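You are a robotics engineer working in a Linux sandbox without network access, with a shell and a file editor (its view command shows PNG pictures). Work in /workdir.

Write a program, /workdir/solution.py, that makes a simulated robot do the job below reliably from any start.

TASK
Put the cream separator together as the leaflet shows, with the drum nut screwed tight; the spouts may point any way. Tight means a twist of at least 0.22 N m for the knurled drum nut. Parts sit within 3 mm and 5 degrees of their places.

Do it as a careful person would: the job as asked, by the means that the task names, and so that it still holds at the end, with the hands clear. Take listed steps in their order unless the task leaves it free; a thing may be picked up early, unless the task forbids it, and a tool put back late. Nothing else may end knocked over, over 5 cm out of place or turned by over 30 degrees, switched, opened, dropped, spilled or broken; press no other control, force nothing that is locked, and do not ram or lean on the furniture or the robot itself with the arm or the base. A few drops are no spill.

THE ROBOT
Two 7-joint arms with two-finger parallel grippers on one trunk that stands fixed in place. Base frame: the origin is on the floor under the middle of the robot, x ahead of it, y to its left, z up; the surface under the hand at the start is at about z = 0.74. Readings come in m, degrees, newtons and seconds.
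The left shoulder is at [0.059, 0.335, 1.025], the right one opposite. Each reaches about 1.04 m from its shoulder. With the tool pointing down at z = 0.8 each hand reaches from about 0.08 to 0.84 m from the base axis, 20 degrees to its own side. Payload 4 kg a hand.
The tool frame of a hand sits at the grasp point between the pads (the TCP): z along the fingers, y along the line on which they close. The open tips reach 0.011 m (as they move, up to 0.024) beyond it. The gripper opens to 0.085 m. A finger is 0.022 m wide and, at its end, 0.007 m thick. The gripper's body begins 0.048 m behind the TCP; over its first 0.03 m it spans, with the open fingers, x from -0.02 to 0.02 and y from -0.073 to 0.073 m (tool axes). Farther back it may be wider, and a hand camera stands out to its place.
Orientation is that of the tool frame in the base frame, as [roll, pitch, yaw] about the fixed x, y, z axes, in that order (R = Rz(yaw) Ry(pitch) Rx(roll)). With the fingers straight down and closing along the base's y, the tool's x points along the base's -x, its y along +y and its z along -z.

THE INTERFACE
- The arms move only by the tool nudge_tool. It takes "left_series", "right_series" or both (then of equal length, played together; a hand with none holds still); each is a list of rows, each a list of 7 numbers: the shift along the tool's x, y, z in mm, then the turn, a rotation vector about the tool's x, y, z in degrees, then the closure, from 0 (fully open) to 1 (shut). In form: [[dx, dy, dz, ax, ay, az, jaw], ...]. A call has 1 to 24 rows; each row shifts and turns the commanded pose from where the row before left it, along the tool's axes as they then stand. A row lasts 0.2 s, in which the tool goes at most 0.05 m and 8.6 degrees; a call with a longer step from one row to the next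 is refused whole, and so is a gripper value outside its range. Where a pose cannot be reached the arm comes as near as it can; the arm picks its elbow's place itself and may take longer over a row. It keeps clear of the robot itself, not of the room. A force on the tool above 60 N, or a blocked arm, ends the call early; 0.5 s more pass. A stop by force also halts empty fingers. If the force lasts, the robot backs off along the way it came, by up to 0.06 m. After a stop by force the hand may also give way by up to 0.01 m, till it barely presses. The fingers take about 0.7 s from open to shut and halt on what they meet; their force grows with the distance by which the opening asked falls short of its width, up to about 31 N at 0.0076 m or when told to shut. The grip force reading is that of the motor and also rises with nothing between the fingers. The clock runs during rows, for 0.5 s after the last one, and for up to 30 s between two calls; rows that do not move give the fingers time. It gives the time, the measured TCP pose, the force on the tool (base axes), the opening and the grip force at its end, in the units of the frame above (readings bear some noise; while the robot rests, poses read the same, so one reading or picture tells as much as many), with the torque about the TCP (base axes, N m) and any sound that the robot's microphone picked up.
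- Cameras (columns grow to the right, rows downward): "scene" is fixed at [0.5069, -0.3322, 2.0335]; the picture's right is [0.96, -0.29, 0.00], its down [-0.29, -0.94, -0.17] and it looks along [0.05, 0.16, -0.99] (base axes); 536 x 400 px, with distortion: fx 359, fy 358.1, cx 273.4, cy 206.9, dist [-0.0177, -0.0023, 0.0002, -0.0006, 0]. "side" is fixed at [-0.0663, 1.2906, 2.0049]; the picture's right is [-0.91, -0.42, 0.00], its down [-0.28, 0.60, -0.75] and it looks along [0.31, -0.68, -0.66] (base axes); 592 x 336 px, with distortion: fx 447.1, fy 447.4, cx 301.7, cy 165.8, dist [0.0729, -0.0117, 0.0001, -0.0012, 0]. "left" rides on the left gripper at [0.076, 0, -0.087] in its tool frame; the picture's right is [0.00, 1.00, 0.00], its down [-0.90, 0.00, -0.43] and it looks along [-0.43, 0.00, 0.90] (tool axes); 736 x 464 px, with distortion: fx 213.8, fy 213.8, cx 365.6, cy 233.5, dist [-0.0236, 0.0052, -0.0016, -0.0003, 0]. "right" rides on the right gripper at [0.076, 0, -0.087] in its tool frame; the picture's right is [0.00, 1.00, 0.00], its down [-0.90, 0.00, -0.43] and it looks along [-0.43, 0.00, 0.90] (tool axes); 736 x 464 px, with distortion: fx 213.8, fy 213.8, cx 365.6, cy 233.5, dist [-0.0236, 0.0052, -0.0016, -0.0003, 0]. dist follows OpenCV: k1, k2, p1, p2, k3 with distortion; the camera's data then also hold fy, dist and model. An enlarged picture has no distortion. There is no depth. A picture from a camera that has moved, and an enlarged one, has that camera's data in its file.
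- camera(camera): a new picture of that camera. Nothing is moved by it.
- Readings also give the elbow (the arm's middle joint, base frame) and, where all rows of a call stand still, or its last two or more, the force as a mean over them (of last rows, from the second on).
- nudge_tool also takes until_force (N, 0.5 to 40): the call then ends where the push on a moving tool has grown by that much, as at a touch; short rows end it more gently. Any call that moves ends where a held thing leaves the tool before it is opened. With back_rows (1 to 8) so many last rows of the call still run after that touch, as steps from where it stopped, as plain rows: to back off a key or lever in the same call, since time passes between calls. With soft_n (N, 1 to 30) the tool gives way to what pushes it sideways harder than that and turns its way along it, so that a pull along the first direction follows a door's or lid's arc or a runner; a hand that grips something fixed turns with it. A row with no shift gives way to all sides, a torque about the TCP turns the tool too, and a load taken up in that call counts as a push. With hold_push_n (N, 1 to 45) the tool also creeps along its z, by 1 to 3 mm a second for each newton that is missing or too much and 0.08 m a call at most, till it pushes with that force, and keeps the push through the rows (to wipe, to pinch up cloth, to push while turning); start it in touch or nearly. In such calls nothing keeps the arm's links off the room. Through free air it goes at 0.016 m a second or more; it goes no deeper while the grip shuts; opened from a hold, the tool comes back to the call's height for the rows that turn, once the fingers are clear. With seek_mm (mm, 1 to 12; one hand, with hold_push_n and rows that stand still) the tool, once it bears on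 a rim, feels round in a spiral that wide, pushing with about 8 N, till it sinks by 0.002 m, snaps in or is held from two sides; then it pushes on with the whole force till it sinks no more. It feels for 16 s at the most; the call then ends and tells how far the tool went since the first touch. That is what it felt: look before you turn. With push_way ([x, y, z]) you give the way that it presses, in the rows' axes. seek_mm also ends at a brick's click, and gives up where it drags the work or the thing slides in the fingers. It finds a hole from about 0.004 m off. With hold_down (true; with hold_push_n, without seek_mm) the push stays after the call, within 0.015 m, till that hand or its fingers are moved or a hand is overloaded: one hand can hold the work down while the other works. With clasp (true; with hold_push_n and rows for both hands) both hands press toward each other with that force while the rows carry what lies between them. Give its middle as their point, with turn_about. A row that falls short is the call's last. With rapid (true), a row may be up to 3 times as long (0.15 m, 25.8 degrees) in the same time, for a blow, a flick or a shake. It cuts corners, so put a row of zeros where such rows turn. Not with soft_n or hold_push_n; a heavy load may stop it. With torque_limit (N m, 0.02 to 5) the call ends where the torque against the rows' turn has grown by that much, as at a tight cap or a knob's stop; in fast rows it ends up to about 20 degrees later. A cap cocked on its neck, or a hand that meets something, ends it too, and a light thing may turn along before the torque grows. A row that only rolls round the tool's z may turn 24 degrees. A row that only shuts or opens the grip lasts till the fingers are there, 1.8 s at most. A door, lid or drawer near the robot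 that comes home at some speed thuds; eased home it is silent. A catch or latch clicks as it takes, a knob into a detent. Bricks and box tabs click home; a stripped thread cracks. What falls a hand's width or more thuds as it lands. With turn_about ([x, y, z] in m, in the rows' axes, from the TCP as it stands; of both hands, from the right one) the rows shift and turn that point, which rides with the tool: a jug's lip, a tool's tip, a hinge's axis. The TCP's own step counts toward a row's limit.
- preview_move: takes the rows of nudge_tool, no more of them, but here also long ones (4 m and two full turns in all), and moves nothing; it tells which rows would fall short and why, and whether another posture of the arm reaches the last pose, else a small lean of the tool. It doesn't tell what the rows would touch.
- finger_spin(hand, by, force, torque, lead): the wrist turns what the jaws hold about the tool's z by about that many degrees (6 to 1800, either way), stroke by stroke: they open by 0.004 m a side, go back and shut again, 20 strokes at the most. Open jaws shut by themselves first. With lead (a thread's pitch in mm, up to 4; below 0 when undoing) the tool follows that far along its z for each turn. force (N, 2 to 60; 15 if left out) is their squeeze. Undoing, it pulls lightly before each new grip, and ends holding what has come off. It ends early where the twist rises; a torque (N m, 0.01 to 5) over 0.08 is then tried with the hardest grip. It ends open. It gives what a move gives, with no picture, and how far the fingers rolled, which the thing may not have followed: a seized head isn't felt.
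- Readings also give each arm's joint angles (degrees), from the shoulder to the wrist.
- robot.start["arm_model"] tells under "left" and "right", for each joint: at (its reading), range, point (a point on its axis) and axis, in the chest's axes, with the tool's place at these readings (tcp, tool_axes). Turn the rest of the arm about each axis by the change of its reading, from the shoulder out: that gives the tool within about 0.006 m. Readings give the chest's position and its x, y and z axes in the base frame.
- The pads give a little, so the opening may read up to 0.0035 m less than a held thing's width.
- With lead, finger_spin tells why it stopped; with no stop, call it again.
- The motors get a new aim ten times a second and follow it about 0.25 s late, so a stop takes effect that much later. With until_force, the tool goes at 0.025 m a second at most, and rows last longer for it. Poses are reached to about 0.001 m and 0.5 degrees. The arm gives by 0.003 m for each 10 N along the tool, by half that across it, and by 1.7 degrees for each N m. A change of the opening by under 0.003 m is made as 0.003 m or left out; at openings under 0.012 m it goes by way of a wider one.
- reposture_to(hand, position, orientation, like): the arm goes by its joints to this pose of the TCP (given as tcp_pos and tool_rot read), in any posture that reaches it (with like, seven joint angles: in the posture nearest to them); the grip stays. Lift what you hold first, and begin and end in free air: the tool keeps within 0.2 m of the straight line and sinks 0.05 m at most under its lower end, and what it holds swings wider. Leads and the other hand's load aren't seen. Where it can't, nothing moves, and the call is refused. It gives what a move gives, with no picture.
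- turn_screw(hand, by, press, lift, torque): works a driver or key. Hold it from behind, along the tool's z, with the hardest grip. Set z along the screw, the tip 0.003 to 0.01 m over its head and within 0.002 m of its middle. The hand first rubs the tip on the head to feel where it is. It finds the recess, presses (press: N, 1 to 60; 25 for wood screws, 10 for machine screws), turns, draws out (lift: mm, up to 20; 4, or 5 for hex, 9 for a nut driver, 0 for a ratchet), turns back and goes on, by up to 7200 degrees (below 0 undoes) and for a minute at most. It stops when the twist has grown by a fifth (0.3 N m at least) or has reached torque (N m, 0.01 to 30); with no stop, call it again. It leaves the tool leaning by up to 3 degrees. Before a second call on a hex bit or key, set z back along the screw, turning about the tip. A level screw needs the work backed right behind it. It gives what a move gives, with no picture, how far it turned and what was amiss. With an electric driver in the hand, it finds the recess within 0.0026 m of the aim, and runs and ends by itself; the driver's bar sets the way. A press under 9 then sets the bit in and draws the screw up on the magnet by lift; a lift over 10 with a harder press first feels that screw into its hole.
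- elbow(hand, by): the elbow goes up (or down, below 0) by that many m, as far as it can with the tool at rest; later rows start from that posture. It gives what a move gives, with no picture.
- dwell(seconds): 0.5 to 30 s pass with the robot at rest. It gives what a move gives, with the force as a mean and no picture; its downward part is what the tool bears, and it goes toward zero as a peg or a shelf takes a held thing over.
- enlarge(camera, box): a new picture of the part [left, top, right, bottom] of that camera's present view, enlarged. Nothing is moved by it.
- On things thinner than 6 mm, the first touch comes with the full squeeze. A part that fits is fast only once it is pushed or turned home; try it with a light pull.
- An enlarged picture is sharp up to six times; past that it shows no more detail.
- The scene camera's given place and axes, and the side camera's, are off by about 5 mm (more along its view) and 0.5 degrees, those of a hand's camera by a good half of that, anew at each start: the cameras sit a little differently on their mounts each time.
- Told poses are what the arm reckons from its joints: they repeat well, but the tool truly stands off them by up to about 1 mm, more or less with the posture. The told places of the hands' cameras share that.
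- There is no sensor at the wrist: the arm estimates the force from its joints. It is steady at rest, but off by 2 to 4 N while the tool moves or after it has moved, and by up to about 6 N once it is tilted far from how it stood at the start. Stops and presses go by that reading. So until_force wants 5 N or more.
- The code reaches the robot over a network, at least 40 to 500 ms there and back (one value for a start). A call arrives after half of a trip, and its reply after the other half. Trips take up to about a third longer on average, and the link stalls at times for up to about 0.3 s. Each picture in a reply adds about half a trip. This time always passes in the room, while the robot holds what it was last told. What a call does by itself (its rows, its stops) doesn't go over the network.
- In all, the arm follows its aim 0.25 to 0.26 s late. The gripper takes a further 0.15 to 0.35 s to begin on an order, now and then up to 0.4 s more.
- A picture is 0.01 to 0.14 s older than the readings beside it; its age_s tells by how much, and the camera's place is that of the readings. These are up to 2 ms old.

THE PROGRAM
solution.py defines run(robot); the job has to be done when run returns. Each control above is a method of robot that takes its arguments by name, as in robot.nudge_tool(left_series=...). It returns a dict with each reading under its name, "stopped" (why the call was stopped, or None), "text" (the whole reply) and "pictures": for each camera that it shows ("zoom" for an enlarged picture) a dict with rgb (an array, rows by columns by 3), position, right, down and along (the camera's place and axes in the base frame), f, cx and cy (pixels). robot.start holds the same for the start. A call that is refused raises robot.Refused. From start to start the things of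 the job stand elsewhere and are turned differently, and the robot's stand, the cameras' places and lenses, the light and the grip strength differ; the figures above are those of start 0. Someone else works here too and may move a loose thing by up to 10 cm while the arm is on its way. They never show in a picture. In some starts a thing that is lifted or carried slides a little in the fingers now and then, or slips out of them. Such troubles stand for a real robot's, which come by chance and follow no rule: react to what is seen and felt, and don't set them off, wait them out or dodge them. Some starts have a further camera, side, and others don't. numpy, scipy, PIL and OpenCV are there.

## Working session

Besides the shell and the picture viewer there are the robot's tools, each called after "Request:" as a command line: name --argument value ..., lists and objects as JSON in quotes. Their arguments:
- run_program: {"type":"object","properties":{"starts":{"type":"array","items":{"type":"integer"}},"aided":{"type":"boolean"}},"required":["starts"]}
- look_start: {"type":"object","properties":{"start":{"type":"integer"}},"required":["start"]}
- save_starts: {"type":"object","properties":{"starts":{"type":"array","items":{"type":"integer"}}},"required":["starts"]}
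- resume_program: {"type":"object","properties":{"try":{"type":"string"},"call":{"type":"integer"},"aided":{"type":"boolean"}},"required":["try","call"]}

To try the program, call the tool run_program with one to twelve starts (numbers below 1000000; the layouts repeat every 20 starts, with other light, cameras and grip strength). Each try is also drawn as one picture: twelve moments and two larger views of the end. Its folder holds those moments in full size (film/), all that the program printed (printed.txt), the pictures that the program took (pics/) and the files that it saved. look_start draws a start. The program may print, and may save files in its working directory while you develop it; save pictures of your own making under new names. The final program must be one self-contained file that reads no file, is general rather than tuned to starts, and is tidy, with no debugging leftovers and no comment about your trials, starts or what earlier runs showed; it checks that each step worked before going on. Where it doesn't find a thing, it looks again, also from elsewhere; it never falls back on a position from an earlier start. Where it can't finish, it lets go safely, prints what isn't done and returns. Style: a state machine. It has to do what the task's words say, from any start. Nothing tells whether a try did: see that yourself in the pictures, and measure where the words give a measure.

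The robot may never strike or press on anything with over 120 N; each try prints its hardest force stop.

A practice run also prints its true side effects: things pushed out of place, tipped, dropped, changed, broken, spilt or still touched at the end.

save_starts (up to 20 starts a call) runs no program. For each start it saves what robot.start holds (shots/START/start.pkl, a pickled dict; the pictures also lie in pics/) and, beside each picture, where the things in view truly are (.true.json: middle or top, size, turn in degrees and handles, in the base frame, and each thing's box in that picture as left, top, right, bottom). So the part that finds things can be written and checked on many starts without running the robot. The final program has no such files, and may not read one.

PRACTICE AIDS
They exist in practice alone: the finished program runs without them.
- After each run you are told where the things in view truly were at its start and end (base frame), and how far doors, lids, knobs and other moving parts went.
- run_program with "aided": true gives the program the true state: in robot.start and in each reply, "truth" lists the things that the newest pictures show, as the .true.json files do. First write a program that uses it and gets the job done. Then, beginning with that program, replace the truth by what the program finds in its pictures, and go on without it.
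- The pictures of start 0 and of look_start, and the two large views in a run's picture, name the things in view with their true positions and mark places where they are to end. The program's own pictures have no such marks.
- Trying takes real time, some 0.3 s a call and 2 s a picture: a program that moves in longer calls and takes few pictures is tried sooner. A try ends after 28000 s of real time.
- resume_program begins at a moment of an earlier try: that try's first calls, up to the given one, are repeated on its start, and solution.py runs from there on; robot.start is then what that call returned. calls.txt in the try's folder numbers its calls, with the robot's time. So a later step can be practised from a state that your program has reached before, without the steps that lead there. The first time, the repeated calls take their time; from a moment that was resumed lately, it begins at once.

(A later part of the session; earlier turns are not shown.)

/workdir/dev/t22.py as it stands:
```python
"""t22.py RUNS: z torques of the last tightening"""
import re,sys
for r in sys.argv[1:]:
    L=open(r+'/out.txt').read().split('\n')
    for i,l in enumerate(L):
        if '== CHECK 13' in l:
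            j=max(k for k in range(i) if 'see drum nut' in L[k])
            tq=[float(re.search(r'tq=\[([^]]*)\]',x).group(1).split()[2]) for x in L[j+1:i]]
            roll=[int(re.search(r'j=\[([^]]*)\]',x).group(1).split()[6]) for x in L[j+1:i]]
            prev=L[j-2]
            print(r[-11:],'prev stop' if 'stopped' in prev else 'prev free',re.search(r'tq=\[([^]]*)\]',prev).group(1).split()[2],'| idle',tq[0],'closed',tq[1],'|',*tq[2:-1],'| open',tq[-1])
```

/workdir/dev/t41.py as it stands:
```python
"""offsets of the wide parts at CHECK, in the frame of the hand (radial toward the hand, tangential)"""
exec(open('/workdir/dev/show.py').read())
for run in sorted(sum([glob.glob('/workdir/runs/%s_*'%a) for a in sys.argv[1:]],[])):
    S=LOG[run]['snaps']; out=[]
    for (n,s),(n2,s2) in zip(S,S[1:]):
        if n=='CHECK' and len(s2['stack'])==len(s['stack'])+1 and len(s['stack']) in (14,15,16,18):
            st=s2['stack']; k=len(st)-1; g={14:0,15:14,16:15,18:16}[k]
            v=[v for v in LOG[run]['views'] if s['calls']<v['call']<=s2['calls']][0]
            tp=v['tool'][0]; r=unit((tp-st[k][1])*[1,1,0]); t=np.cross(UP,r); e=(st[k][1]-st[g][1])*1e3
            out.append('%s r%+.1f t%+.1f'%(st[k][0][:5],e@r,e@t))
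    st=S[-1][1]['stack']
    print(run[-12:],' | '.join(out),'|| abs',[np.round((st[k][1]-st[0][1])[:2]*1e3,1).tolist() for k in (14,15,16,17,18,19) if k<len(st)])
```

Request:
run_program --starts '[128,129,130,131,132,133,134,135,136,137,138,139]'

```text
start 128: the program ran to its end; ended at 817 s after 415 calls; force stops 0; side effects: none; picture: runs/049_start128/film.png
truly, at the start (base frame, m): separator motor base middle [0.501, -0.173, 0.796], turned -75.0 degrees; drum base middle [0.325, 0.036, 0.787], turned -74.0 degrees; brass distributor middle [0.259, -0.08, 0.768], turned 40.0 degrees; cone disc middle [0.359, 0.361, 0.771], turned -101.0 degrees; cone disc middle [0.342, 0.274, 0.771], turned -101.0 degrees; cone disc middle [0.326, 0.188, 0.771], turned -101.0 degrees; cone disc middle [0.446, 0.344, 0.771], turned -101.0 degrees; cone disc middle [0.429, 0.258, 0.771], turned -101.0 degrees; cone disc middle [0.412, 0.171, 0.771], turned -101.0 degrees; cone disc middle [0.532, 0.327, 0.771], turned -101.0 degrees; cone disc middle [0.515, 0.241, 0.771], turned -101.0 degrees; blue parting cone middle [0.498, 0.154, 0.776], turned -101.0 degrees; drum hood middle [0.321, -0.233, 0.774], turned 128.0 degrees; white skim spout middle [0.323, -0.453, 0.756], turned -5.0 degrees; yellow cream spout middle [0.743, -0.229, 0.756], turned 96.0 degrees; float chamber middle [0.503, -0.479, 0.774], turned 103.0 degrees
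truly, at the end (base frame, m): separator motor base middle [0.501, -0.173, 0.796], turned -75.0 degrees; drum base middle [0.501, -0.173, 0.875], turned -79.0 degrees; brass distributor middle [0.501, -0.172, 0.869], turned 33.0 degrees; cone disc middle [0.501, -0.173, 0.879], turned -108.0 degrees; cone disc middle [0.501, -0.172, 0.867], turned -113.0 degrees; cone disc middle [0.502, -0.172, 0.856], turned -105.0 degrees; cone disc middle [0.501, -0.172, 0.875], turned -111.0 degrees; cone disc middle [0.501, -0.172, 0.864], turned -122.0 degrees; cone disc middle [0.501, -0.173, 0.852], turned -105.0 degrees; cone disc middle [0.501, -0.172, 0.871], turned -116.0 degrees; cone disc middle [0.501, -0.172, 0.86], turned -123.0 degrees; blue parting cone middle [0.5, -0.173, 0.888], turned -109.0 degrees; drum hood middle [0.501, -0.173, 0.875], turned 122.0 degrees; white skim spout middle [0.48, -0.196, 0.862], turned -41.0 degrees; yellow cream spout middle [0.524, -0.169, 0.888], turned 96.0 degrees; float chamber middle [0.5, -0.172, 0.932], turned 105.0 degrees
stack 20

start 129: the program ran to its end; ended at 934 s after 405 calls; force stops 0; side effects: none; picture: runs/049_start129/film.png
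truly, at the start (base frame, m): separator motor base middle [0.536, -0.186, 0.796], turned -179.0 degrees; drum base middle [0.431, -0.027, 0.787], turned 166.0 degrees; brass distributor middle [0.296, -0.093, 0.768], turned -121.0 degrees; cone disc middle [0.36, 0.339, 0.771], turned -97.0 degrees; cone disc middle [0.349, 0.251, 0.771], turned -97.0 degrees; cone disc middle [0.339, 0.164, 0.771], turned -97.0 degrees; cone disc middle [0.447, 0.329, 0.771], turned -97.0 degrees; cone disc middle [0.437, 0.241, 0.771], turned -97.0 degrees; cone disc middle [0.427, 0.154, 0.771], turned -97.0 degrees; cone disc middle [0.535, 0.318, 0.771], turned -97.0 degrees; cone disc middle [0.524, 0.231, 0.771], turned -97.0 degrees; blue parting cone middle [0.514, 0.143, 0.776], turned -97.0 degrees; drum hood middle [0.301, -0.248, 0.774], turned -99.0 degrees; white skim spout middle [0.485, -0.388, 0.756], turned -1.0 degrees; yellow cream spout middle [0.761, -0.195, 0.756], turned -178.0 degrees; float chamber middle [0.523, -0.627, 0.774], turned -4.0 degrees
truly, at the end (base frame, m): separator motor base middle [0.536, -0.186, 0.796], turned -179.0 degrees; drum base middle [0.536, -0.186, 0.875], turned 177.0 degrees; brass distributor middle [0.537, -0.186, 0.869], turned -130.0 degrees; cone disc middle [0.536, -0.186, 0.879], turned -116.0 degrees; cone disc middle [0.537, -0.186, 0.867], turned -98.0 degrees; cone disc middle [0.537, -0.185, 0.856], turned -97.0 degrees; cone disc middle [0.536, -0.186, 0.875], turned -100.0 degrees; cone disc middle [0.536, -0.186, 0.864], turned -108.0 degrees; cone disc middle [0.537, -0.186, 0.852], turned -104.0 degrees; cone disc middle [0.536, -0.185, 0.871], turned -78.0 degrees; cone disc middle [0.537, -0.185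, 0.86], turned -109.0 degrees; blue parting cone middle [0.536, -0.185, 0.888], turned -93.0 degrees; drum hood middle [0.537, -0.186, 0.875], turned -105.0 degrees; white skim spout middle [0.521, -0.214, 0.862], turned -28.0 degrees; yellow cream spout middle [0.539, -0.163, 0.888], turned 173.0 degrees; float chamber middle [0.537, -0.186, 0.932], turned 2.0 degrees
stack 20

start 130: the program ran to its end; ended at 966 s after 458 calls; force stops 0; side effects: none; picture: runs/049_start130/film.png
truly, at the start (base frame, m): separator motor base middle [0.629, -0.207, 0.796], turned -95.0 degrees; drum base middle [0.445, -0.035, 0.787], turned -167.0 degrees; brass distributor middle [0.451, -0.217, 0.768], turned -155.0 degrees; cone disc middle [0.457, 0.245, 0.771], turned -79.0 degrees; cone disc middle [0.474, 0.158, 0.771], turned -79.0 degrees; cone disc middle [0.49, 0.072, 0.771], turned -79.0 degrees; cone disc middle [0.544, 0.261, 0.771], turned -79.0 degrees; cone disc middle [0.56, 0.174, 0.771], turned -79.0 degrees; cone disc middle [0.576, 0.088, 0.771], turned -79.0 degrees; cone disc middle [0.63, 0.277, 0.771], turned -79.0 degrees; cone disc middle [0.647, 0.191, 0.771], turned -79.0 degrees; blue parting cone middle [0.663, 0.104, 0.776], turned -79.0 degrees; drum hood middle [0.696, -0.409, 0.774], turned -69.0 degrees; white skim spout middle [0.462, -0.42, 0.756], turned 0.0 degrees; yellow cream spout middle [0.891, -0.319, 0.756], turned 157.0 degrees; float chamber middle [0.663, -0.639, 0.774], turned 65.0 degrees
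truly, at the end (base frame, m): separator motor base middle [0.629, -0.207, 0.796], turned -95.0 degrees; drum base middle [0.629, -0.207, 0.875], turned 171.0 degrees; brass distributor middle [0.63, -0.207, 0.869], turned -156.0 degrees; cone disc middle [0.63, -0.206, 0.875], turned -85.0 degrees; cone disc middle [0.63, -0.206, 0.864], turned -63.0 degrees; cone disc middle [0.63, -0.207, 0.856], turned -63.0 degrees; cone disc middle [0.631, -0.207, 0.871], turned -71.0 degrees; cone disc middle [0.63, -0.207, 0.86], turned -67.0 degrees; cone disc middle [0.631, -0.207, 0.852], turned -82.0 degrees; cone disc middle [0.63, -0.207, 0.879], turned -62.0 degrees; cone disc middle [0.63, -0.207, 0.867], turned -87.0 degrees; blue parting cone middle [0.631, -0.207, 0.888], turned -72.0 degrees; drum hood middle [0.63, -0.207, 0.875], turned -69.0 degrees; white skim spout middle [0.632, -0.237, 0.862], turned 6.0 degrees; yellow cream spout middle [0.645, -0.19, 0.888], turned 136.0 degrees; float chamber middle [0.628, -0.207, 0.932], turned 65.0 degrees
stack 20

start 131: the program ran to its end; ended at 929 s after 443 calls; force stops 0; side effects: none; picture: runs/049_start131/film.png
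truly, at the start (base frame, m): separator motor base middle [0.572, -0.093, 0.796], turned -89.0 degrees; drum base middle [0.382, 0.051, 0.787], turned 46.0 degrees; brass distributor middle [0.424, -0.057, 0.768], turned -102.0 degrees; cone disc middle [0.437, 0.4, 0.771], turned -107.0 degrees; cone disc middle [0.411, 0.316, 0.771], turned -107.0 degrees; cone disc middle [0.385, 0.232, 0.771], turned -107.0 degrees; cone disc middle [0.521, 0.375, 0.771], turned -107.0 degrees; cone disc middle [0.495, 0.29, 0.771], turned -107.0 degrees; cone disc middle [0.469, 0.206, 0.771], turned -107.0 degrees; cone disc middle [0.605, 0.349, 0.771], turned -107.0 degrees; cone disc middle [0.579, 0.265, 0.771], turned -107.0 degrees; blue parting cone middle [0.553, 0.18, 0.776], turned -107.0 degrees; drum hood middle [0.387, -0.196, 0.774], turned -21.0 degrees; white skim spout middle [0.415, -0.434, 0.756], turned -13.0 degrees; yellow cream spout middle [0.623, -0.3, 0.756], turned 90.0 degrees; float chamber middle [0.583, -0.45, 0.774], turned 95.0 degrees
truly, at the end (base frame, m): separator motor base middle [0.572, -0.093, 0.796], turned -89.0 degrees; drum base middle [0.572, -0.093, 0.875], turned -3.0 degrees; brass distributor middle [0.572, -0.093, 0.869], turned -110.0 degrees; cone disc middle [0.571, -0.093, 0.879], turned -121.0 degrees; cone disc middle [0.572, -0.093, 0.867], turned -131.0 degrees; cone disc middle [0.572, -0.093, 0.86], turned -114.0 degrees; cone disc middle [0.572, -0.093, 0.875], turned -114.0 degrees; cone disc middle [0.571, -0.093, 0.864], turned -115.0 degrees; cone disc middle [0.572, -0.093, 0.852], turned -111.0 degrees; cone disc middle [0.571, -0.093, 0.871], turned -111.0 degrees; cone disc middle [0.572, -0.091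, 0.856], turned -115.0 degrees; blue parting cone middle [0.572, -0.093, 0.888], turned -115.0 degrees; drum hood middle [0.572, -0.094, 0.875], turned -22.0 degrees; white skim spout middle [0.55, -0.115, 0.862], turned -46.0 degrees; yellow cream spout middle [0.578, -0.072, 0.888], turned 164.0 degrees; float chamber middle [0.571, -0.096, 0.932], turned 93.0 degrees
stack 20

start 132: the program ran to its end; ended at 814 s after 413 calls; force stops 0; side effects: none; picture: runs/049_start132/film.png
truly, at the start (base frame, m): separator motor base middle [0.533, -0.275, 0.796], turned 3.0 degrees; drum base middle [0.384, -0.088, 0.787], turned -95.0 degrees; brass distributor middle [0.487, -0.134, 0.768], turned -91.0 degrees; cone disc middle [0.385, 0.192, 0.771], turned -84.0 degrees; cone disc middle [0.394, 0.104, 0.771], turned -84.0 degrees; cone disc middle [0.403, 0.016, 0.771], turned -84.0 degrees; cone disc middle [0.472, 0.201, 0.771], turned -84.0 degrees; cone disc middle [0.481, 0.113, 0.771], turned -84.0 degrees; cone disc middle [0.49, 0.025, 0.771], turned -84.0 degrees; cone disc middle [0.56, 0.209, 0.771], turned -84.0 degrees; cone disc middle [0.569, 0.122, 0.771], turned -84.0 degrees; blue parting cone middle [0.578, 0.034, 0.776], turned -84.0 degrees; drum hood middle [0.38, -0.269, 0.774], turned 98.0 degrees; white skim spout middle [0.398, -0.627, 0.756], turned -32.0 degrees; yellow cream spout middle [0.625, -0.465, 0.756], turned 91.0 degrees; float chamber middle [0.59, -0.643, 0.774], turned -89.0 degrees
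truly, at the end (base frame, m): separator motor base middle [0.533, -0.275, 0.796], turned 3.0 degrees; drum base middle [0.533, -0.275, 0.875], turned -91.0 degrees; brass distributor middle [0.533, -0.275, 0.869], turned -118.0 degrees; cone disc middle [0.533, -0.276, 0.879], turned -96.0 degrees; cone disc middle [0.533, -0.275, 0.867], turned -90.0 degrees; cone disc middle [0.532, -0.275, 0.856], turned -86.0 degrees; cone disc middle [0.533, -0.275, 0.871], turned -90.0 degrees; cone disc middle [0.533, -0.275, 0.86], turned -88.0 degrees; cone disc middle [0.533, -0.275, 0.852], turned -85.0 degrees; cone disc middle [0.533, -0.276, 0.875], turned -113.0 degrees; cone disc middle [0.533, -0.275, 0.864], turned -87.0 degrees; blue parting cone middle [0.534, -0.275, 0.888], turned -92.0 degrees; drum hood middle [0.533, -0.275, 0.875], turned 89.0 degrees; white skim spout middle [0.511, -0.296, 0.862], turned -44.0 degrees; yellow cream spout middle [0.549, -0.29, 0.888], turned 46.0 degrees; float chamber middle [0.533, -0.276, 0.932], turned -90.0 degrees
stack 20

start 133: the program ran to its end; ended at 884 s after 465 calls; force stops 0; side effects: none; picture: runs/049_start133/film.png
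truly, at the start (base frame, m): separator motor base middle [0.535, -0.103, 0.796], turned -89.0 degrees; drum base middle [0.36, 0.055, 0.787], turned -90.0 degrees; brass distributor middle [0.376, -0.039, 0.768], turned 152.0 degrees; cone disc middle [0.364, 0.34, 0.771], turned -95.0 degrees; cone disc middle [0.357, 0.252, 0.771], turned -95.0 degrees; cone disc middle [0.35, 0.165, 0.771], turned -95.0 degrees; cone disc middle [0.452, 0.333, 0.771], turned -95.0 degrees; cone disc middle [0.445, 0.245, 0.771], turned -95.0 degrees; cone disc middle [0.438, 0.158, 0.771], turned -95.0 degrees; cone disc middle [0.54, 0.326, 0.771], turned -95.0 degrees; cone disc middle [0.532, 0.238, 0.771], turned -95.0 degrees; blue parting cone middle [0.525, 0.151, 0.776], turned -95.0 degrees; drum hood middle [0.359, -0.139, 0.774], turned 23.0 degrees; white skim spout middle [0.38, -0.411, 0.756], turned -177.0 degrees; yellow cream spout middle [0.659, -0.271, 0.756], turned 90.0 degrees; float chamber middle [0.531, -0.462, 0.774], turned -89.0 degrees
truly, at the end (base frame, m): separator motor base middle [0.535, -0.103, 0.796], turned -89.0 degrees; drum base middle [0.535, -0.103, 0.875], turned -93.0 degrees; brass distributor middle [0.535, -0.102, 0.869], turned 142.0 degrees; cone disc middle [0.534, -0.102, 0.879], turned -97.0 degrees; cone disc middle [0.535, -0.102, 0.867], turned -84.0 degrees; cone disc middle [0.535, -0.101, 0.856], turned -82.0 degrees; cone disc middle [0.535, -0.102, 0.875], turned -87.0 degrees; cone disc middle [0.535, -0.101, 0.864], turned -87.0 degrees; cone disc middle [0.535, -0.102, 0.852], turned -101.0 degrees; cone disc middle [0.535, -0.102, 0.871], turned -87.0 degrees; cone disc middle [0.535, -0.102, 0.86], turned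 -88.0 degrees; blue parting cone middle [0.534, -0.102, 0.888], turned -87.0 degrees; drum hood middle [0.534, -0.103, 0.875], turned 18.0 degrees; white skim spout middle [0.534, -0.071, 0.862], turned -179.0 degrees; yellow cream spout middle [0.557, -0.099, 0.888], turned 98.0 degrees; float chamber middle [0.534, -0.103, 0.932], turned -91.0 degrees
stack 20

start 134: the program ran to its end; ended at 823 s after 422 calls; force stops 0; side effects: none; picture: runs/049_start134/film.png
truly, at the start (base frame, m): separator motor base middle [0.48, -0.2, 0.796], turned -90.0 degrees; drum base middle [0.287, -0.073, 0.787], turned 11.0 degrees; brass distributor middle [0.38, -0.337, 0.768], turned 52.0 degrees; cone disc middle [0.298, 0.219, 0.771], turned -78.0 degrees; cone disc middle [0.316, 0.133, 0.771], turned -78.0 degrees; cone disc middle [0.335, 0.047, 0.771], turned -78.0 degrees; cone disc middle [0.384, 0.237, 0.771], turned -78.0 degrees; cone disc middle [0.402, 0.151, 0.771], turned -78.0 degrees; cone disc middle [0.421, 0.065, 0.771], turned -78.0 degrees; cone disc middle [0.47, 0.256, 0.771], turned -78.0 degrees; cone disc middle [0.488, 0.169, 0.771], turned -78.0 degrees; blue parting cone middle [0.507, 0.083, 0.776], turned -78.0 degrees; drum hood middle [0.324, -0.217, 0.774], turned 36.0 degrees; white skim spout middle [0.291, -0.545, 0.756], turned -17.0 degrees; yellow cream spout middle [0.53, -0.423, 0.756], turned 98.0 degrees; float chamber middle [0.49, -0.59, 0.774], turned -89.0 degrees
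truly, at the end (base frame, m): separator motor base middle [0.48, -0.2, 0.796], turned -90.0 degrees; drum base middle [0.48, -0.2, 0.875], turned -4.0 degrees; brass distributor middle [0.481, -0.199, 0.869], turned 46.0 degrees; cone disc middle [0.48, -0.201, 0.879], turned -88.0 degrees; cone disc middle [0.48, -0.2, 0.867], turned -85.0 degrees; cone disc middle [0.481, -0.199, 0.856], turned -82.0 degrees; cone disc middle [0.48, -0.2, 0.871], turned -87.0 degrees; cone disc middle [0.48, -0.2, 0.86], turned -83.0 degrees; cone disc middle [0.48, -0.2, 0.852], turned -82.0 degrees; cone disc middle [0.48, -0.2, 0.875], turned -87.0 degrees; cone disc middle [0.48, -0.2, 0.864], turned -83.0 degrees; blue parting cone middle [0.48, -0.201, 0.888], turned -89.0 degrees; drum hood middle [0.481, -0.2, 0.875], turned 26.0 degrees; white skim spout middle [0.501, -0.222, 0.862], turned 43.0 degrees; yellow cream spout middle [0.503, -0.195, 0.888], turned 103.0 degrees; float chamber middle [0.48, -0.199, 0.932], turned -85.0 degrees
stack 20

start 135: the program ran to its end; ended at 1016 s after 485 calls; force stops 0; side effects: none; picture: runs/049_start135/film.png
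truly, at the start (base frame, m): separator motor base middle [0.763, -0.317, 0.796], turned -97.0 degrees; drum base middle [0.28, -0.08, 0.787], turned -78.0 degrees; brass distributor middle [0.417, -0.221, 0.768], turned 85.0 degrees; cone disc middle [0.325, 0.251, 0.771], turned -104.0 degrees; cone disc middle [0.305, 0.166, 0.771], turned -104.0 degrees; cone disc middle [0.284, 0.08, 0.771], turned -104.0 degrees; cone disc middle [0.411, 0.23, 0.771], turned -104.0 degrees; cone disc middle [0.39, 0.145, 0.771], turned -104.0 degrees; cone disc middle [0.369, 0.059, 0.771], turned -104.0 degrees; cone disc middle [0.496, 0.209, 0.771], turned -104.0 degrees; cone disc middle [0.475, 0.124, 0.771], turned -104.0 degrees; blue parting cone middle [0.455, 0.039, 0.776], turned -104.0 degrees; drum hood middle [0.307, -0.192, 0.774], turned -77.0 degrees; white skim spout middle [0.31, -0.537, 0.756], turned -8.0 degrees; yellow cream spout middle [0.506, -0.455, 0.756], turned 88.0 degrees; float chamber middle [0.537, -0.633, 0.774], turned -51.0 degrees
truly, at the end (base frame, m): separator motor base middle [0.763, -0.317, 0.796], turned -97.0 degrees; drum base middle [0.763, -0.317, 0.875], turned -11.0 degrees; brass distributor middle [0.764, -0.318, 0.869], turned 149.0 degrees; cone disc middle [0.764, -0.318, 0.879], turned -160.0 degrees; cone disc middle [0.764, -0.317, 0.875], turned -109.0 degrees; cone disc middle [0.764, -0.317, 0.867], turned -109.0 degrees; cone disc middle [0.763, -0.317, 0.871], turned -133.0 degrees; cone disc middle [0.763, -0.318, 0.864], turned -131.0 degrees; cone disc middle [0.764, -0.318, 0.856], turned -111.0 degrees; cone disc middle [0.763, -0.317, 0.86], turned -124.0 degrees; cone disc middle [0.764, -0.317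, 0.852], turned -124.0 degrees; blue parting cone middle [0.763, -0.317, 0.888], turned -118.0 degrees; drum hood middle [0.763, -0.317, 0.875], turned -64.0 degrees; white skim spout middle [0.735, -0.306, 0.862], turned -113.0 degrees; yellow cream spout middle [0.782, -0.33, 0.888], turned 57.0 degrees; float chamber middle [0.762, -0.318, 0.932], turned -47.0 degrees
stack 20 ['#374 the right  row 8 (right hand): the held thing left the tool; the comma', '#445 the right  row 19 (right hand): the held thing left the tool; the comm']

start 136: the program ran to its end; ended at 949 s after 470 calls; force stops 0; side effects: none; picture: runs/049_start136/film.png
truly, at the start (base frame, m): separator motor base middle [0.47, -0.239, 0.796], turned -93.0 degrees; drum base middle [0.301, -0.045, 0.787], turned -72.0 degrees; brass distributor middle [0.3, -0.15, 0.768], turned -90.0 degrees; cone disc middle [0.396, 0.273, 0.771], turned -100.0 degrees; cone disc middle [0.381, 0.186, 0.771], turned -100.0 degrees; cone disc middle [0.366, 0.1, 0.771], turned -100.0 degrees; cone disc middle [0.482, 0.258, 0.771], turned -100.0 degrees; cone disc middle [0.468, 0.172, 0.771], turned -100.0 degrees; cone disc middle [0.453, 0.085, 0.771], turned -100.0 degrees; cone disc middle [0.569, 0.244, 0.771], turned -100.0 degrees; cone disc middle [0.554, 0.157, 0.771], turned -100.0 degrees; blue parting cone middle [0.54, 0.07, 0.776], turned -100.0 degrees; drum hood middle [0.31, -0.291, 0.774], turned -45.0 degrees; white skim spout middle [0.32, -0.465, 0.756], turned -3.0 degrees; yellow cream spout middle [0.696, -0.317, 0.756], turned -22.0 degrees; float chamber middle [0.485, -0.548, 0.774], turned -89.0 degrees
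truly, at the end (base frame, m): separator motor base middle [0.443, -0.298, 0.796], turned -97.0 degrees; drum base middle [0.443, -0.298, 0.875], turned -101.0 degrees; brass distributor middle [0.442, -0.298, 0.869], turned -95.0 degrees; cone disc middle [0.442, -0.297, 0.879], turned -122.0 degrees; cone disc middle [0.442, -0.297, 0.867], turned -113.0 degrees; cone disc middle [0.442, -0.297, 0.856], turned -114.0 degrees; cone disc middle [0.442, -0.297, 0.875], turned -115.0 degrees; cone disc middle [0.442, -0.297, 0.864], turned -111.0 degrees; cone disc middle [0.442, -0.297, 0.852], turned -109.0 degrees; cone disc middle [0.442, -0.298, 0.871], turned -107.0 degrees; cone disc middle [0.442, -0.297, 0.86], turned -101.0 degrees; blue parting cone middle [0.443, -0.297, 0.888], turned -101.0 degrees; drum hood middle [0.443, -0.298, 0.875], turned -49.0 degrees; white skim spout middle [0.43, -0.325, 0.862], turned -24.0 degrees; yellow cream spout middle [0.435, -0.319, 0.888], turned -19.0 degrees; float chamber middle [0.442, -0.298, 0.932], turned -91.0 degrees
stack 20 ['#33 the separator is not where it was']

start 137: the program ran to its end; ended at 967 s after 498 calls; force stops 0; side effects: none; picture: runs/049_start137/film.png
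truly, at the start (base frame, m): separator motor base middle [0.48, -0.2, 0.796], turned -90.0 degrees; drum base middle [0.317, -0.048, 0.787], turned -108.0 degrees; brass distributor middle [0.282, -0.148, 0.768], turned -93.0 degrees; cone disc middle [0.282, 0.244, 0.771], turned -89.0 degrees; cone disc middle [0.283, 0.156, 0.771], turned -89.0 degrees; cone disc middle [0.285, 0.068, 0.771], turned -89.0 degrees; cone disc middle [0.37, 0.245, 0.771], turned -89.0 degrees; cone disc middle [0.371, 0.157, 0.771], turned -89.0 degrees; cone disc middle [0.372, 0.069, 0.771], turned -89.0 degrees; cone disc middle [0.458, 0.246, 0.771], turned -89.0 degrees; cone disc middle [0.459, 0.158, 0.771], turned -89.0 degrees; blue parting cone middle [0.46, 0.07, 0.776], turned -89.0 degrees; drum hood middle [0.292, -0.235, 0.774], turned 5.0 degrees; white skim spout middle [0.341, -0.485, 0.756], turned 170.0 degrees; yellow cream spout middle [0.539, -0.427, 0.756], turned 179.0 degrees; float chamber middle [0.542, -0.608, 0.774], turned 90.0 degrees
truly, at the end (base frame, m): separator motor base middle [0.48, -0.2, 0.796], turned -90.0 degrees; drum base middle [0.48, -0.2, 0.875], turned -94.0 degrees; brass distributor middle [0.48, -0.201, 0.869], turned -96.0 degrees; cone disc middle [0.48, -0.201, 0.879], turned -100.0 degrees; cone disc middle [0.48, -0.201, 0.867], turned -99.0 degrees; cone disc middle [0.481, -0.199, 0.856], turned -95.0 degrees; cone disc middle [0.48, -0.2, 0.875], turned -94.0 degrees; cone disc middle [0.481, -0.2, 0.864], turned -100.0 degrees; cone disc middle [0.481, -0.2, 0.852], turned -94.0 degrees; cone disc middle [0.48, -0.201, 0.871], turned -94.0 degrees; cone disc middle [0.481, -0.201, 0.86], turned -95.0 degrees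; blue parting cone middle [0.48, -0.201, 0.888], turned -92.0 degrees; drum hood middle [0.481, -0.201, 0.875], turned 1.0 degrees; white skim spout middle [0.481, -0.17, 0.862], turned 177.0 degrees; yellow cream spout middle [0.482, -0.177, 0.888], turned 176.0 degrees; float chamber middle [0.48, -0.2, 0.932], turned 101.0 degrees
stack 20 ['#358 the skim spout is not where it was', '#372 the right  row 7 (right hand): the held thing left the tool; the comma', '#383 the fingers met something on their way to the skim spout', '#394 the left  row 7 (left hand): the held thing left the tool; the command']

start 138: the program ran to its end; ended at 1158 s after 525 calls; force stops 0; side effects: none; picture: runs/049_start138/film.png
truly, at the start (base frame, m): separator motor base middle [0.768, -0.138, 0.796], turned 19.0 degrees; drum base middle [0.353, 0.019, 0.787], turned -102.0 degrees; brass distributor middle [0.36, -0.164, 0.768], turned 126.0 degrees; cone disc middle [0.373, 0.348, 0.771], turned -100.0 degrees; cone disc middle [0.357, 0.261, 0.771], turned -100.0 degrees; cone disc middle [0.342, 0.174, 0.771], turned -100.0 degrees; cone disc middle [0.459, 0.332, 0.771], turned -100.0 degrees; cone disc middle [0.444, 0.245, 0.771], turned -100.0 degrees; cone disc middle [0.428, 0.159, 0.771], turned -100.0 degrees; cone disc middle [0.546, 0.316, 0.771], turned -100.0 degrees; cone disc middle [0.53, 0.23, 0.771], turned -100.0 degrees; blue parting cone middle [0.515, 0.143, 0.776], turned -100.0 degrees; drum hood middle [0.516, -0.192, 0.774], turned 6.0 degrees; white skim spout middle [0.377, -0.475, 0.756], turned -2.0 degrees; yellow cream spout middle [0.592, -0.356, 0.756], turned 88.0 degrees; float chamber middle [0.546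, -0.52, 0.774], turned -102.0 degrees
truly, at the end (base frame, m): separator motor base middle [0.768, -0.138, 0.796], turned 19.0 degrees; drum base middle [0.768, -0.138, 0.875], turned -75.0 degrees; brass distributor middle [0.768, -0.138, 0.869], turned 62.0 degrees; cone disc middle [0.767, -0.137, 0.879], turned -145.0 degrees; cone disc middle [0.767, -0.137, 0.875], turned -119.0 degrees; cone disc middle [0.767, -0.138, 0.867], turned -99.0 degrees; cone disc middle [0.767, -0.138, 0.871], turned -107.0 degrees; cone disc middle [0.766, -0.138, 0.86], turned -117.0 degrees; cone disc middle [0.767, -0.138, 0.856], turned -103.0 degrees; cone disc middle [0.767, -0.138, 0.864], turned -102.0 degrees; cone disc middle [0.767, -0.139, 0.852], turned -116.0 degrees; blue parting cone middle [0.767, -0.138, 0.888], turned -106.0 degrees; drum hood middle [0.768, -0.138, 0.875], turned 52.0 degrees; white skim spout middle [0.765, -0.167, 0.862], turned -6.0 degrees; yellow cream spout middle [0.788, -0.15, 0.888], turned 57.0 degrees; float chamber middle [0.769, -0.136, 0.932], turned -33.0 degrees
stack 20 ['#213 the drum hood does not sit as it should', '#492 the bowl sticks 3 mm over its seat']

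start 139: the program ran to its end; ended at 1081 s after 455 calls; force stops 0; side effects: none; picture: runs/049_start139/film.png
truly, at the start (base frame, m): separator motor base middle [0.527, -0.165, 0.796], turned -167.0 degrees; drum base middle [0.378, 0.048, 0.787], turned -84.0 degrees; brass distributor middle [0.327, -0.058, 0.768], turned 0.0 degrees; cone disc middle [0.372, 0.338, 0.771], turned -90.0 degrees; cone disc middle [0.372, 0.25, 0.771], turned -90.0 degrees; cone disc middle [0.372, 0.162, 0.771], turned -90.0 degrees; cone disc middle [0.46, 0.338, 0.771], turned -90.0 degrees; cone disc middle [0.46, 0.25, 0.771], turned -90.0 degrees; cone disc middle [0.46, 0.162, 0.771], turned -90.0 degrees; cone disc middle [0.548, 0.338, 0.771], turned -90.0 degrees; cone disc middle [0.548, 0.25, 0.771], turned -90.0 degrees; blue parting cone middle [0.548, 0.162, 0.776], turned -90.0 degrees; drum hood middle [0.325, -0.243, 0.774], turned 15.0 degrees; white skim spout middle [0.337, -0.507, 0.756], turned -30.0 degrees; yellow cream spout middle [0.784, -0.157, 0.756], turned 136.0 degrees; float chamber middle [0.554, -0.512, 0.774], turned -81.0 degrees
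truly, at the end (base frame, m): separator motor base middle [0.527, -0.165, 0.796], turned -167.0 degrees; drum base middle [0.527, -0.165, 0.875], turned -81.0 degrees; brass distributor middle [0.527, -0.165, 0.869], turned -1.0 degrees; cone disc middle [0.527, -0.166, 0.879], turned -102.0 degrees; cone disc middle [0.527, -0.165, 0.867], turned -94.0 degrees; cone disc middle [0.527, -0.164, 0.856], turned -95.0 degrees; cone disc middle [0.528, -0.166, 0.875], turned -91.0 degrees; cone disc middle [0.527, -0.165, 0.864], turned -104.0 degrees; cone disc middle [0.527, -0.165, 0.852], turned -93.0 degrees; cone disc middle [0.527, -0.165, 0.871], turned -71.0 degrees; cone disc middle [0.527, -0.165, 0.86], turned -84.0 degrees; blue parting cone middle [0.528, -0.166, 0.888], turned -89.0 degrees; drum hood middle [0.527, -0.165, 0.875], turned 14.0 degrees; white skim spout middle [0.51, -0.19, 0.862], turned -32.0 degrees; yellow cream spout middle [0.547, -0.153, 0.888], turned 122.0 degrees; float chamber middle [0.526, -0.164, 0.932], turned -76.0 degrees
stack 20 ['#202 the drum hood is not where it was', '#397 the right  row 6 (right hand): the held thing left the tool; the comma', '#411 the right  row 5 (right hand): the held thing left the tool; the comma']
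```

```bash
cd /workdir; python3 dev/t22.py runs/049_* | cut -c1-170; python3 dev/t41.py 049 | cut -c1-220; awk '/== CHOOSE 14/{p=1} p' runs/049_start131/out.txt | grep -E " see |== TAKE|== FIT|== CHECK" | cut -c1-150
```

```text
49_start128 prev stop -0.01 | idle 0.03 closed 0.01 | 0.1 0.54 0.59 | open 0.04
49_start129 prev stop -0.01 | idle -0.05 closed -0.02 | -0.1 0.21 0.71 | open -0.02
49_start130 prev stop 0.03 | idle -0.07 closed -0.17 | -0.11 -0.11 -0.17 -0.04 0.17 0.33 0.41 | open -0.2
49_start131 prev stop 0.03 | idle 0.06 closed 0.05 | 0.16 0.28 0.65 | open 0.08
49_start132 prev stop -0.03 | idle 0.05 closed -0.03 | -0.01 -0.1 0.38 0.53 | open -0.07
49_start133 prev stop -0.06 | idle -0.14 closed -0.13 | -0.04 0.07 0.24 0.06 0.04 -0.17 -0.08 0.07 0.1 0.37 0.52 | open -0.08
49_start134 prev stop 0.09 | idle -0.1 closed -0.1 | -0.25 -0.18 0.01 0.23 0.3 0.27 0.37 0.28 0.29 0.31 0.3 0.27 0.3 0.37 0.26 0.26 0.23 0.09 0.05 -0.04 0.04 | open 0.07
49_start135 prev stop 0.14 | idle 0.27 closed 0.26 | 0.25 0.45 0.35 0.42 0.4 0.46 0.29 0.34 0.33 0.11 0.2 0.12 0.38 0.5 0.63 0.67 | open 0.33
49_start136 prev free 0.07 | idle 0.08 closed 0.1 | 0.11 0.09 0.08 0.32 0.47 0.46 | open 0.1
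49_start137 prev free 0.04 | idle 0.02 closed 0.04 | 0.25 0.28 0.29 0.27 0.2 0.09 0.07 0.01 -0.04 0.23 0.27 0.39 0.5 | open 0.02
49_start138 prev stop -0.09 | idle 0.13 closed 0.02 | 0.13 0.27 0.43 0.43 0.36 0.2 0.14 0.4 0.6 | open 0.12
49_start139 prev stop 0.07 | idle -0.2 closed -0.18 | -0.05 -0.11 -0.09 0.18 0.27 0.23 0.19 0.15 0.17 0.1 0.04 0.15 0.26 0.46 0.63 | open 0.11
049_start128 skim  r-0.6 t+0.1 | cream r+0.3 t-1.1 | float r-0.3 t+0.0 | bowl r-0.6 t+0.3 || abs [[-0.6, -0.1], [0.3, 0.6], [0.3, 0.3], [-0.4, 0.2], [0.2, -0.4], [-1.1, 1.3]]
049_start129 skim  r-0.7 t+0.4 | cream r+0.6 t-1.2 | float r-0.4 t-0.0 | bowl r-0.3 t+0.0 || abs [[-0.4, -0.7], [0.0, 0.6], [0.1, 0.2], [-0.4, -0.4], [0.2, -0.0], [-0.1, -2.3]]
049_start130 skim  r-0.5 t+0.2 | cream r+0.6 t-0.8 | float r+0.1 t+1.3 | bowl r-0.4 t-1.3 || abs [[-0.3, -0.5], [0.5, 0.1], [-0.7, 0.2], [-1.1, 0.5], [0.6, -0.0], [-1.1, 2.5]]
049_start131 skim  r-0.5 t+0.3 | cream r+0.1 t-0.4 | float r-0.7 t+0.2 | bowl r-0.5 t+0.3 || abs [[0.3, 0.5], [0.5, 0.9], [0.4, 0.1], [0.5, 0.7], [0.4, -0.4], [0.8, 2.2]]
049_start132 skim  r-1.2 t-0.2 | cream r+0.3 t+0.1 | float r+1.5 t+0.3 | bowl r-0.4 t-0.5 || abs [[0.0, 1.3], [-0.1, 0.9], [-0.2, -0.6], [-0.7, -1.2], [0.4, -0.9], [-0.4, -3.6]]
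049_start133 skim  r-1.7 t+1.0 | cream r-0.5 t-0.1 | float r-0.7 t-0.2 | bowl r-0.5 t+0.3 || abs [[0.0, 1.9], [0.2, 1.5], [0.5, 0.8], [-0.2, 0.1], [0.4, 0.2], [0.8, 1.4]]
049_start134 skim  r-0.7 t-0.1 | cream r+0.2 t-0.6 | float r+0.6 t-0.1 | bowl r+0.6 t-1.0 || abs [[0.1, -0.7], [0.6, -0.3], [0.4, -0.9], [0.3, -0.7], [1.0, 0.1], [1.6, 2.7]]
049_start135 skim  r-0.8 t+0.5 | cream r+0.5 t-0.2 | float r-0.1 t-0.8 | bowl r-0.2 t-1.0 || abs [[0.8, -0.4], [0.3, -0.4], [-0.4, -0.0], [-0.7, -0.8], [0.4, 0.5], [-1.1, -1.0]]
049_start136 skim  r-1.0 t-0.0 | cream r-0.6 t-0.3 | float r+0.3 t-0.1 | bowl r-0.5 t-0.6 || abs [[-0.2, 0.9], [0.2, 0.5], [0.0, 0.3], [-0.7, 0.7], [0.6, -0.3], [0.7, 1.5]]
049_start137 skim  r-0.2 t-0.2 | cream r+0.3 t-0.6 | float r-0.2 t+0.2 | bowl r-0.5 t+0.3 || abs [[-0.0, -0.3], [0.4, 0.2], [0.2, -0.1], [-0.6, 0.0], [0.1, -0.6], [0.1, -2.2]]
049_start138 skim  r-0.2 t-0.3 | cream r+0.2 t+0.0 | float r+0.4 t+0.9 | bowl r-0.7 t+0.7 || abs [[0.2, 0.3], [0.2, 0.1], [-0.8, 0.3], [-1.3, 0.5], [-0.0, 1.0], [-2.6, 1.8]]
049_start139 skim  r+0.0 t+0.1 | cream r-0.5 t-0.3 | float r-0.1 t-0.0 | bowl r-0.6 t-0.5 || abs [[-0.0, 0.1], [0.6, -0.1], [0.6, -0.2], [-0.1, 0.1], [0.2, 0.4], [0.6, 3.1]]
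 676.3 #321 == TAKE 14 skim spout at [ 418.44 -403.    740.  ] tilt 0 right cost 1.91 lean 0 take 33 w5 h29 put 0
 687.8 #324    see skim spout 1 sup 0.98 n 235 [ 4.07 -0.77  0.38  0.    0.    0.  ]
 690.6 #326    see skim spout 1 sup 0.96 n 211 [ 0.24 -0.16  0.27  0.    0.    0.  ]
 699.2 #329 == FIT 14 
 699.2 #330    see skim spout 1 sup 0.91 n 194 [-0.48  1.    0.37 -0.1  -0.27 -0.5 ]
 699.2 #330    see drum nut 14 sup 0.75 n 146 [1.   0.39 0.55 0.   0.   0.  ]
 704.6 #332    see skim spout 1 sup 0.89 n 153 [-0.01 -0.03  0.28 -0.01  0.2  -0.01]
 704.6 #332    see drum nut 14 sup 0.78 n 101 [-0.16 -0.23  0.53  0.    0.    0.  ]
 709.7 #334 == CHECK 14 
 710.8 #336    see drum nut 14 sup 0.79 n 117 [0.38 0.04 0.65 0.   0.   0.  ]
 710.8 #336    see skim spout 1 sup 0.94 n 185 [ 0.28  0.51  0.23 -0.06  0.19  0.  ]
 710.8 #336 == TAKE 15 cream spout at [ 598.95 -302.72  740.  ] tilt 0 right cost 0.27 lean 0 take -20 w5 h28 put 55
 713.7 #338    see cream spout 1 sup 1.00 n 175 [1.68 2.98 0.03 0.   0.   0.  ]
 717.3 #340    see cream spout 1 sup 0.95 n 146 [ 0.02 -0.22  0.38  0.    0.    0.  ]
 724.4 #343 == FIT 15 
 724.4 #344    see cream spout 1 sup 0.90 n 126 [-0.23 -0.05 -0.32 -0.11 -0.07  0.24]
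 724.4 #344    see skim spout 15 sup 0.70 n 92 [-0.07  0.09  0.7   0.    0.    0.  ]
 728.3 #346    see cream spout 1 sup 0.92 n 119 [ 0.02 -0.03  0.13 -0.08  0.07 -0.02]
 728.3 #346    see skim spout 15 sup 0.57 n 77 [-0.11 -0.85 -0.17  0.    0.    0.  ]
 732.8 #348 == CHECK 15 
 733.9 #350    see skim spout 15 sup 0.66 n 108 [-0.18 -0.6  -0.71  0.    0.    0.  ]
 733.9 #350    see cream spout 1 sup 0.92 n 147 [0.43 0.87 0.68 0.14 0.42 0.  ]
 733.9 #350 == TAKE 16 float chamber at [ 583.85 -449.16  740.  ] tilt 0 right cost 0.04 lean 0 take 10 w5 h61 put 10
 737.9 #352    see float chamber 1 sup 0.95 n 188 [-0.19 -0.62  0.35  0.    0.    0.  ]
 740.6 #354    see float chamber 1 sup 0.91 n 171 [0.01 0.1  0.75 0.   0.   0.  ]
 748.7 #357 == FIT 16 
 748.7 #358    see float chamber 1 sup 0.90 n 151 [-1.06 -0.7  -0.67 -0.19 -0.21  1.18]
 748.7 #358    see cream spout 16 sup 0.72 n 71 [-0.06  0.11  0.26  0.    0.    0.  ]
 751.8 #360    see float chamber 1 sup 0.88 n 145 [ 0.01 -0.08 -0.09  0.02  0.   -0.01]
 751.8 #360    see cream spout 16 sup 0.65 n 50 [-1.06 -0.06 -0.03  0.    0.    0.  ]
 756.6 #362 == CHECK 16 
 757.7 #364    see cream spout 16 sup 0.63 n 45 [ 0.07 -0.22  0.06  0.    0.    0.  ]
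 757.7 #364    see float chamber 1 sup 0.92 n 182 [ 0.1   0.05  0.5  -0.12 -0.11  0.  ]
 757.7 #364 == TAKE 17 float at [726.36   8.08 740.  ] tilt 0 left cost 0.81 lean 10 take -40 w52 h14 put -40
 771.4 #368    see float 1 sup 0.97 n 69 [-0.36  0.1   1.19  0.    0.    0.  ]
 777.2 #370    see float 1 sup 0.94 n 68 [ 0.43 -0.08  1.88  0.    0.    0.  ]
 790.2 #374 == FIT 17 
 790.2 #375    see float 1 sup 0.95 n 53 [ 0.4  -0.03 -1.79 -0.02  0.2  -0.  ]
 790.2 #375    see float chamber 17 sup 0.93 n 149 [-1.28  0.35 -0.48  0.    0.    0.  ]
 793.7 #377    see float 1 sup 0.96 n 55 [ 0.26 -0.02 -0.23 -0.15  0.31 -0.03]
 793.7 #377    see float chamber 17 sup 0.85 n 94 [ 0.05 -0.15 -0.22  0.    0.    0.  ]
 796.9 #379 == CHECK 17 
 798.2 #381    see float chamber 17 sup 0.85 n 116 [-0.2  -0.2  -0.26  0.    0.    0.  ]
 798.2 #381    see float 1 sup 0.99 n 71 [ 0.11  0.59  0.96 -0.72 -0.22  0.  ]
 798.2 #381 == TAKE 18 tap at [ 730.65 -152.44  752.92] tilt 93 right cost 3.94 lean -12 take -96 w8 h46 RESCUE spot [ 718.35 -335.63  752.92]
 812.9 #385    see tap 1 sup 0.75 n 121 [ 0.8   0.2  -0.62  0.    0.   -0.06]
 819.6 #387    see tap 1 sup 0.66 n 89 [ 0.69 -0.2   0.03  0.    0.    0.13]
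 821.6 #389    see tap 1 sup 0.56 n 72 [-0.06 -0.02  0.1   0.    0.   -0.06]
 829.4 #393    see tap 1 sup 0.70 n 51 [-0.3   0.29 -1.62 -0.56  0.34 -1.27]
 829.4 #393    see tap 1 sup 0.68 n 43 [-0.28 -0.2  -1.6   0.4   0.29 -0.42]
 829.4 #393    see tap 1 sup 0.68 n 43 [-0.27 -0.21 -1.6   0.04  0.31 -0.31]
 835.0 #396 == TAKE 18 bowl at [ 772.59 -499.16  740.  ] tilt 0 right cost 0.11 lean 0 take 35 w5 h89 put 35
 838.9 #398    see bowl 1 sup 0.94 n 142 [0.07 0.27 0.97 0.   0.   0.  ]
 842.1 #400    see bowl 1 sup 0.85 n 93 [-0.02 -0.21  0.66  0.    0.    0.  ]
 850.8 #404    see bowl 1 sup 0.68 n 77 [-1.   -1.81 -0.38  4.45  0.2   2.23]
 850.8 #404    see bowl 1 sup 0.69 n 77 [-0.15 -1.81 -0.4   4.45  0.22  2.73]
 850.8 #404    see bowl 1 sup 0.73 n 83 [ 6.86 -1.43 -0.77  4.53  0.17  6.82]
 850.8 #405    see float 18 sup 0.82 n 161 [ 1.17 -0.24  0.01  0.    0.    0.  ]
 853.7 #406 == FIT 18 
 853.7 #407    see bowl 1 sup 0.71 n 82 [ 0.01 -0.01  0.06  0.    0.   -0.01]
 853.7 #407    see bowl 1 sup 0.72 n 83 [ 0.05 -0.07 -0.01  0.01  0.02  0.03]
 853.7 #407    see bowl 1 sup 0.72 n 82 [ 0.03  0.    0.08 -0.    0.    0.01]
 856.2 #409    see bowl 1 sup 0.77 n 89 [ 0.   -0.08 -0.11  0.03  0.01  0.02]
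 859.7 #411    see bowl 1 sup 0.75 n 86 [-0.   -0.01 -0.08 -0.07 -0.14  0.01]
 859.7 #411    see bowl 1 sup 0.76 n 88 [-0.   -0.   -0.08 -0.07 -0.14  0.01]
 870.2 #419    see bowl 1 sup 0.80 n 93 [-0.   -0.    0.06 -0.13  0.07  0.01]
 872.0 #420 == CHECK 18 
 873.1 #422    see float 18 sup 0.00 n 0 [0. 0. 0. 0. 0. 0.]
 873.1 #422    see bowl 1 sup 0.86 n 127 [ 0.87 -0.87  0.86  0.76  0.63  0.  ]
 873.1 #422 == TAKE 19 tap at [ 718.35 -335.63  752.92] tilt 93 left cost 1.31 lean 45 take -15 w42 h112 put 85
 892.2 #427    see tap 1 sup 0.86 n 124 [-0.72  1.25  0.74  0.    0.   -0.79]
 894.9 #429    see tap 1 sup 0.83 n 120 [0.   0.11 0.71 0.   0.   0.06]
 912.3 #434 == FIT 19 
 912.3 #435    see tap 1 sup 0.79 n 104 [ 1.19 -0.03  0.78  0.22 -0.57  0.25]
 912.3 #435    see bowl 19 sup 0.81 n 128 [-1.33 -0.05  0.13  0.    0.    0.  ]
 915.2 #437    see tap 1 sup 0.83 n 110 [ 0.26 -0.02 -0.22  0.01 -0.24  0.07]
 915.2 #437    see bowl 19 sup 0.75 n 117 [0.15 0.18 0.29 0.   0.   0.  ]
 920.4 #439 == CHECK 19 
 921.5 #441    see bowl 19 sup 0.82 n 115 [ 0.25 -0.23 -0.12  0.    0.    0.  ]
 921.5 #441    see tap 1 sup 0.90 n 122 [ 0.36  0.95  0.09 -0.65  0.59  0.  ]
```

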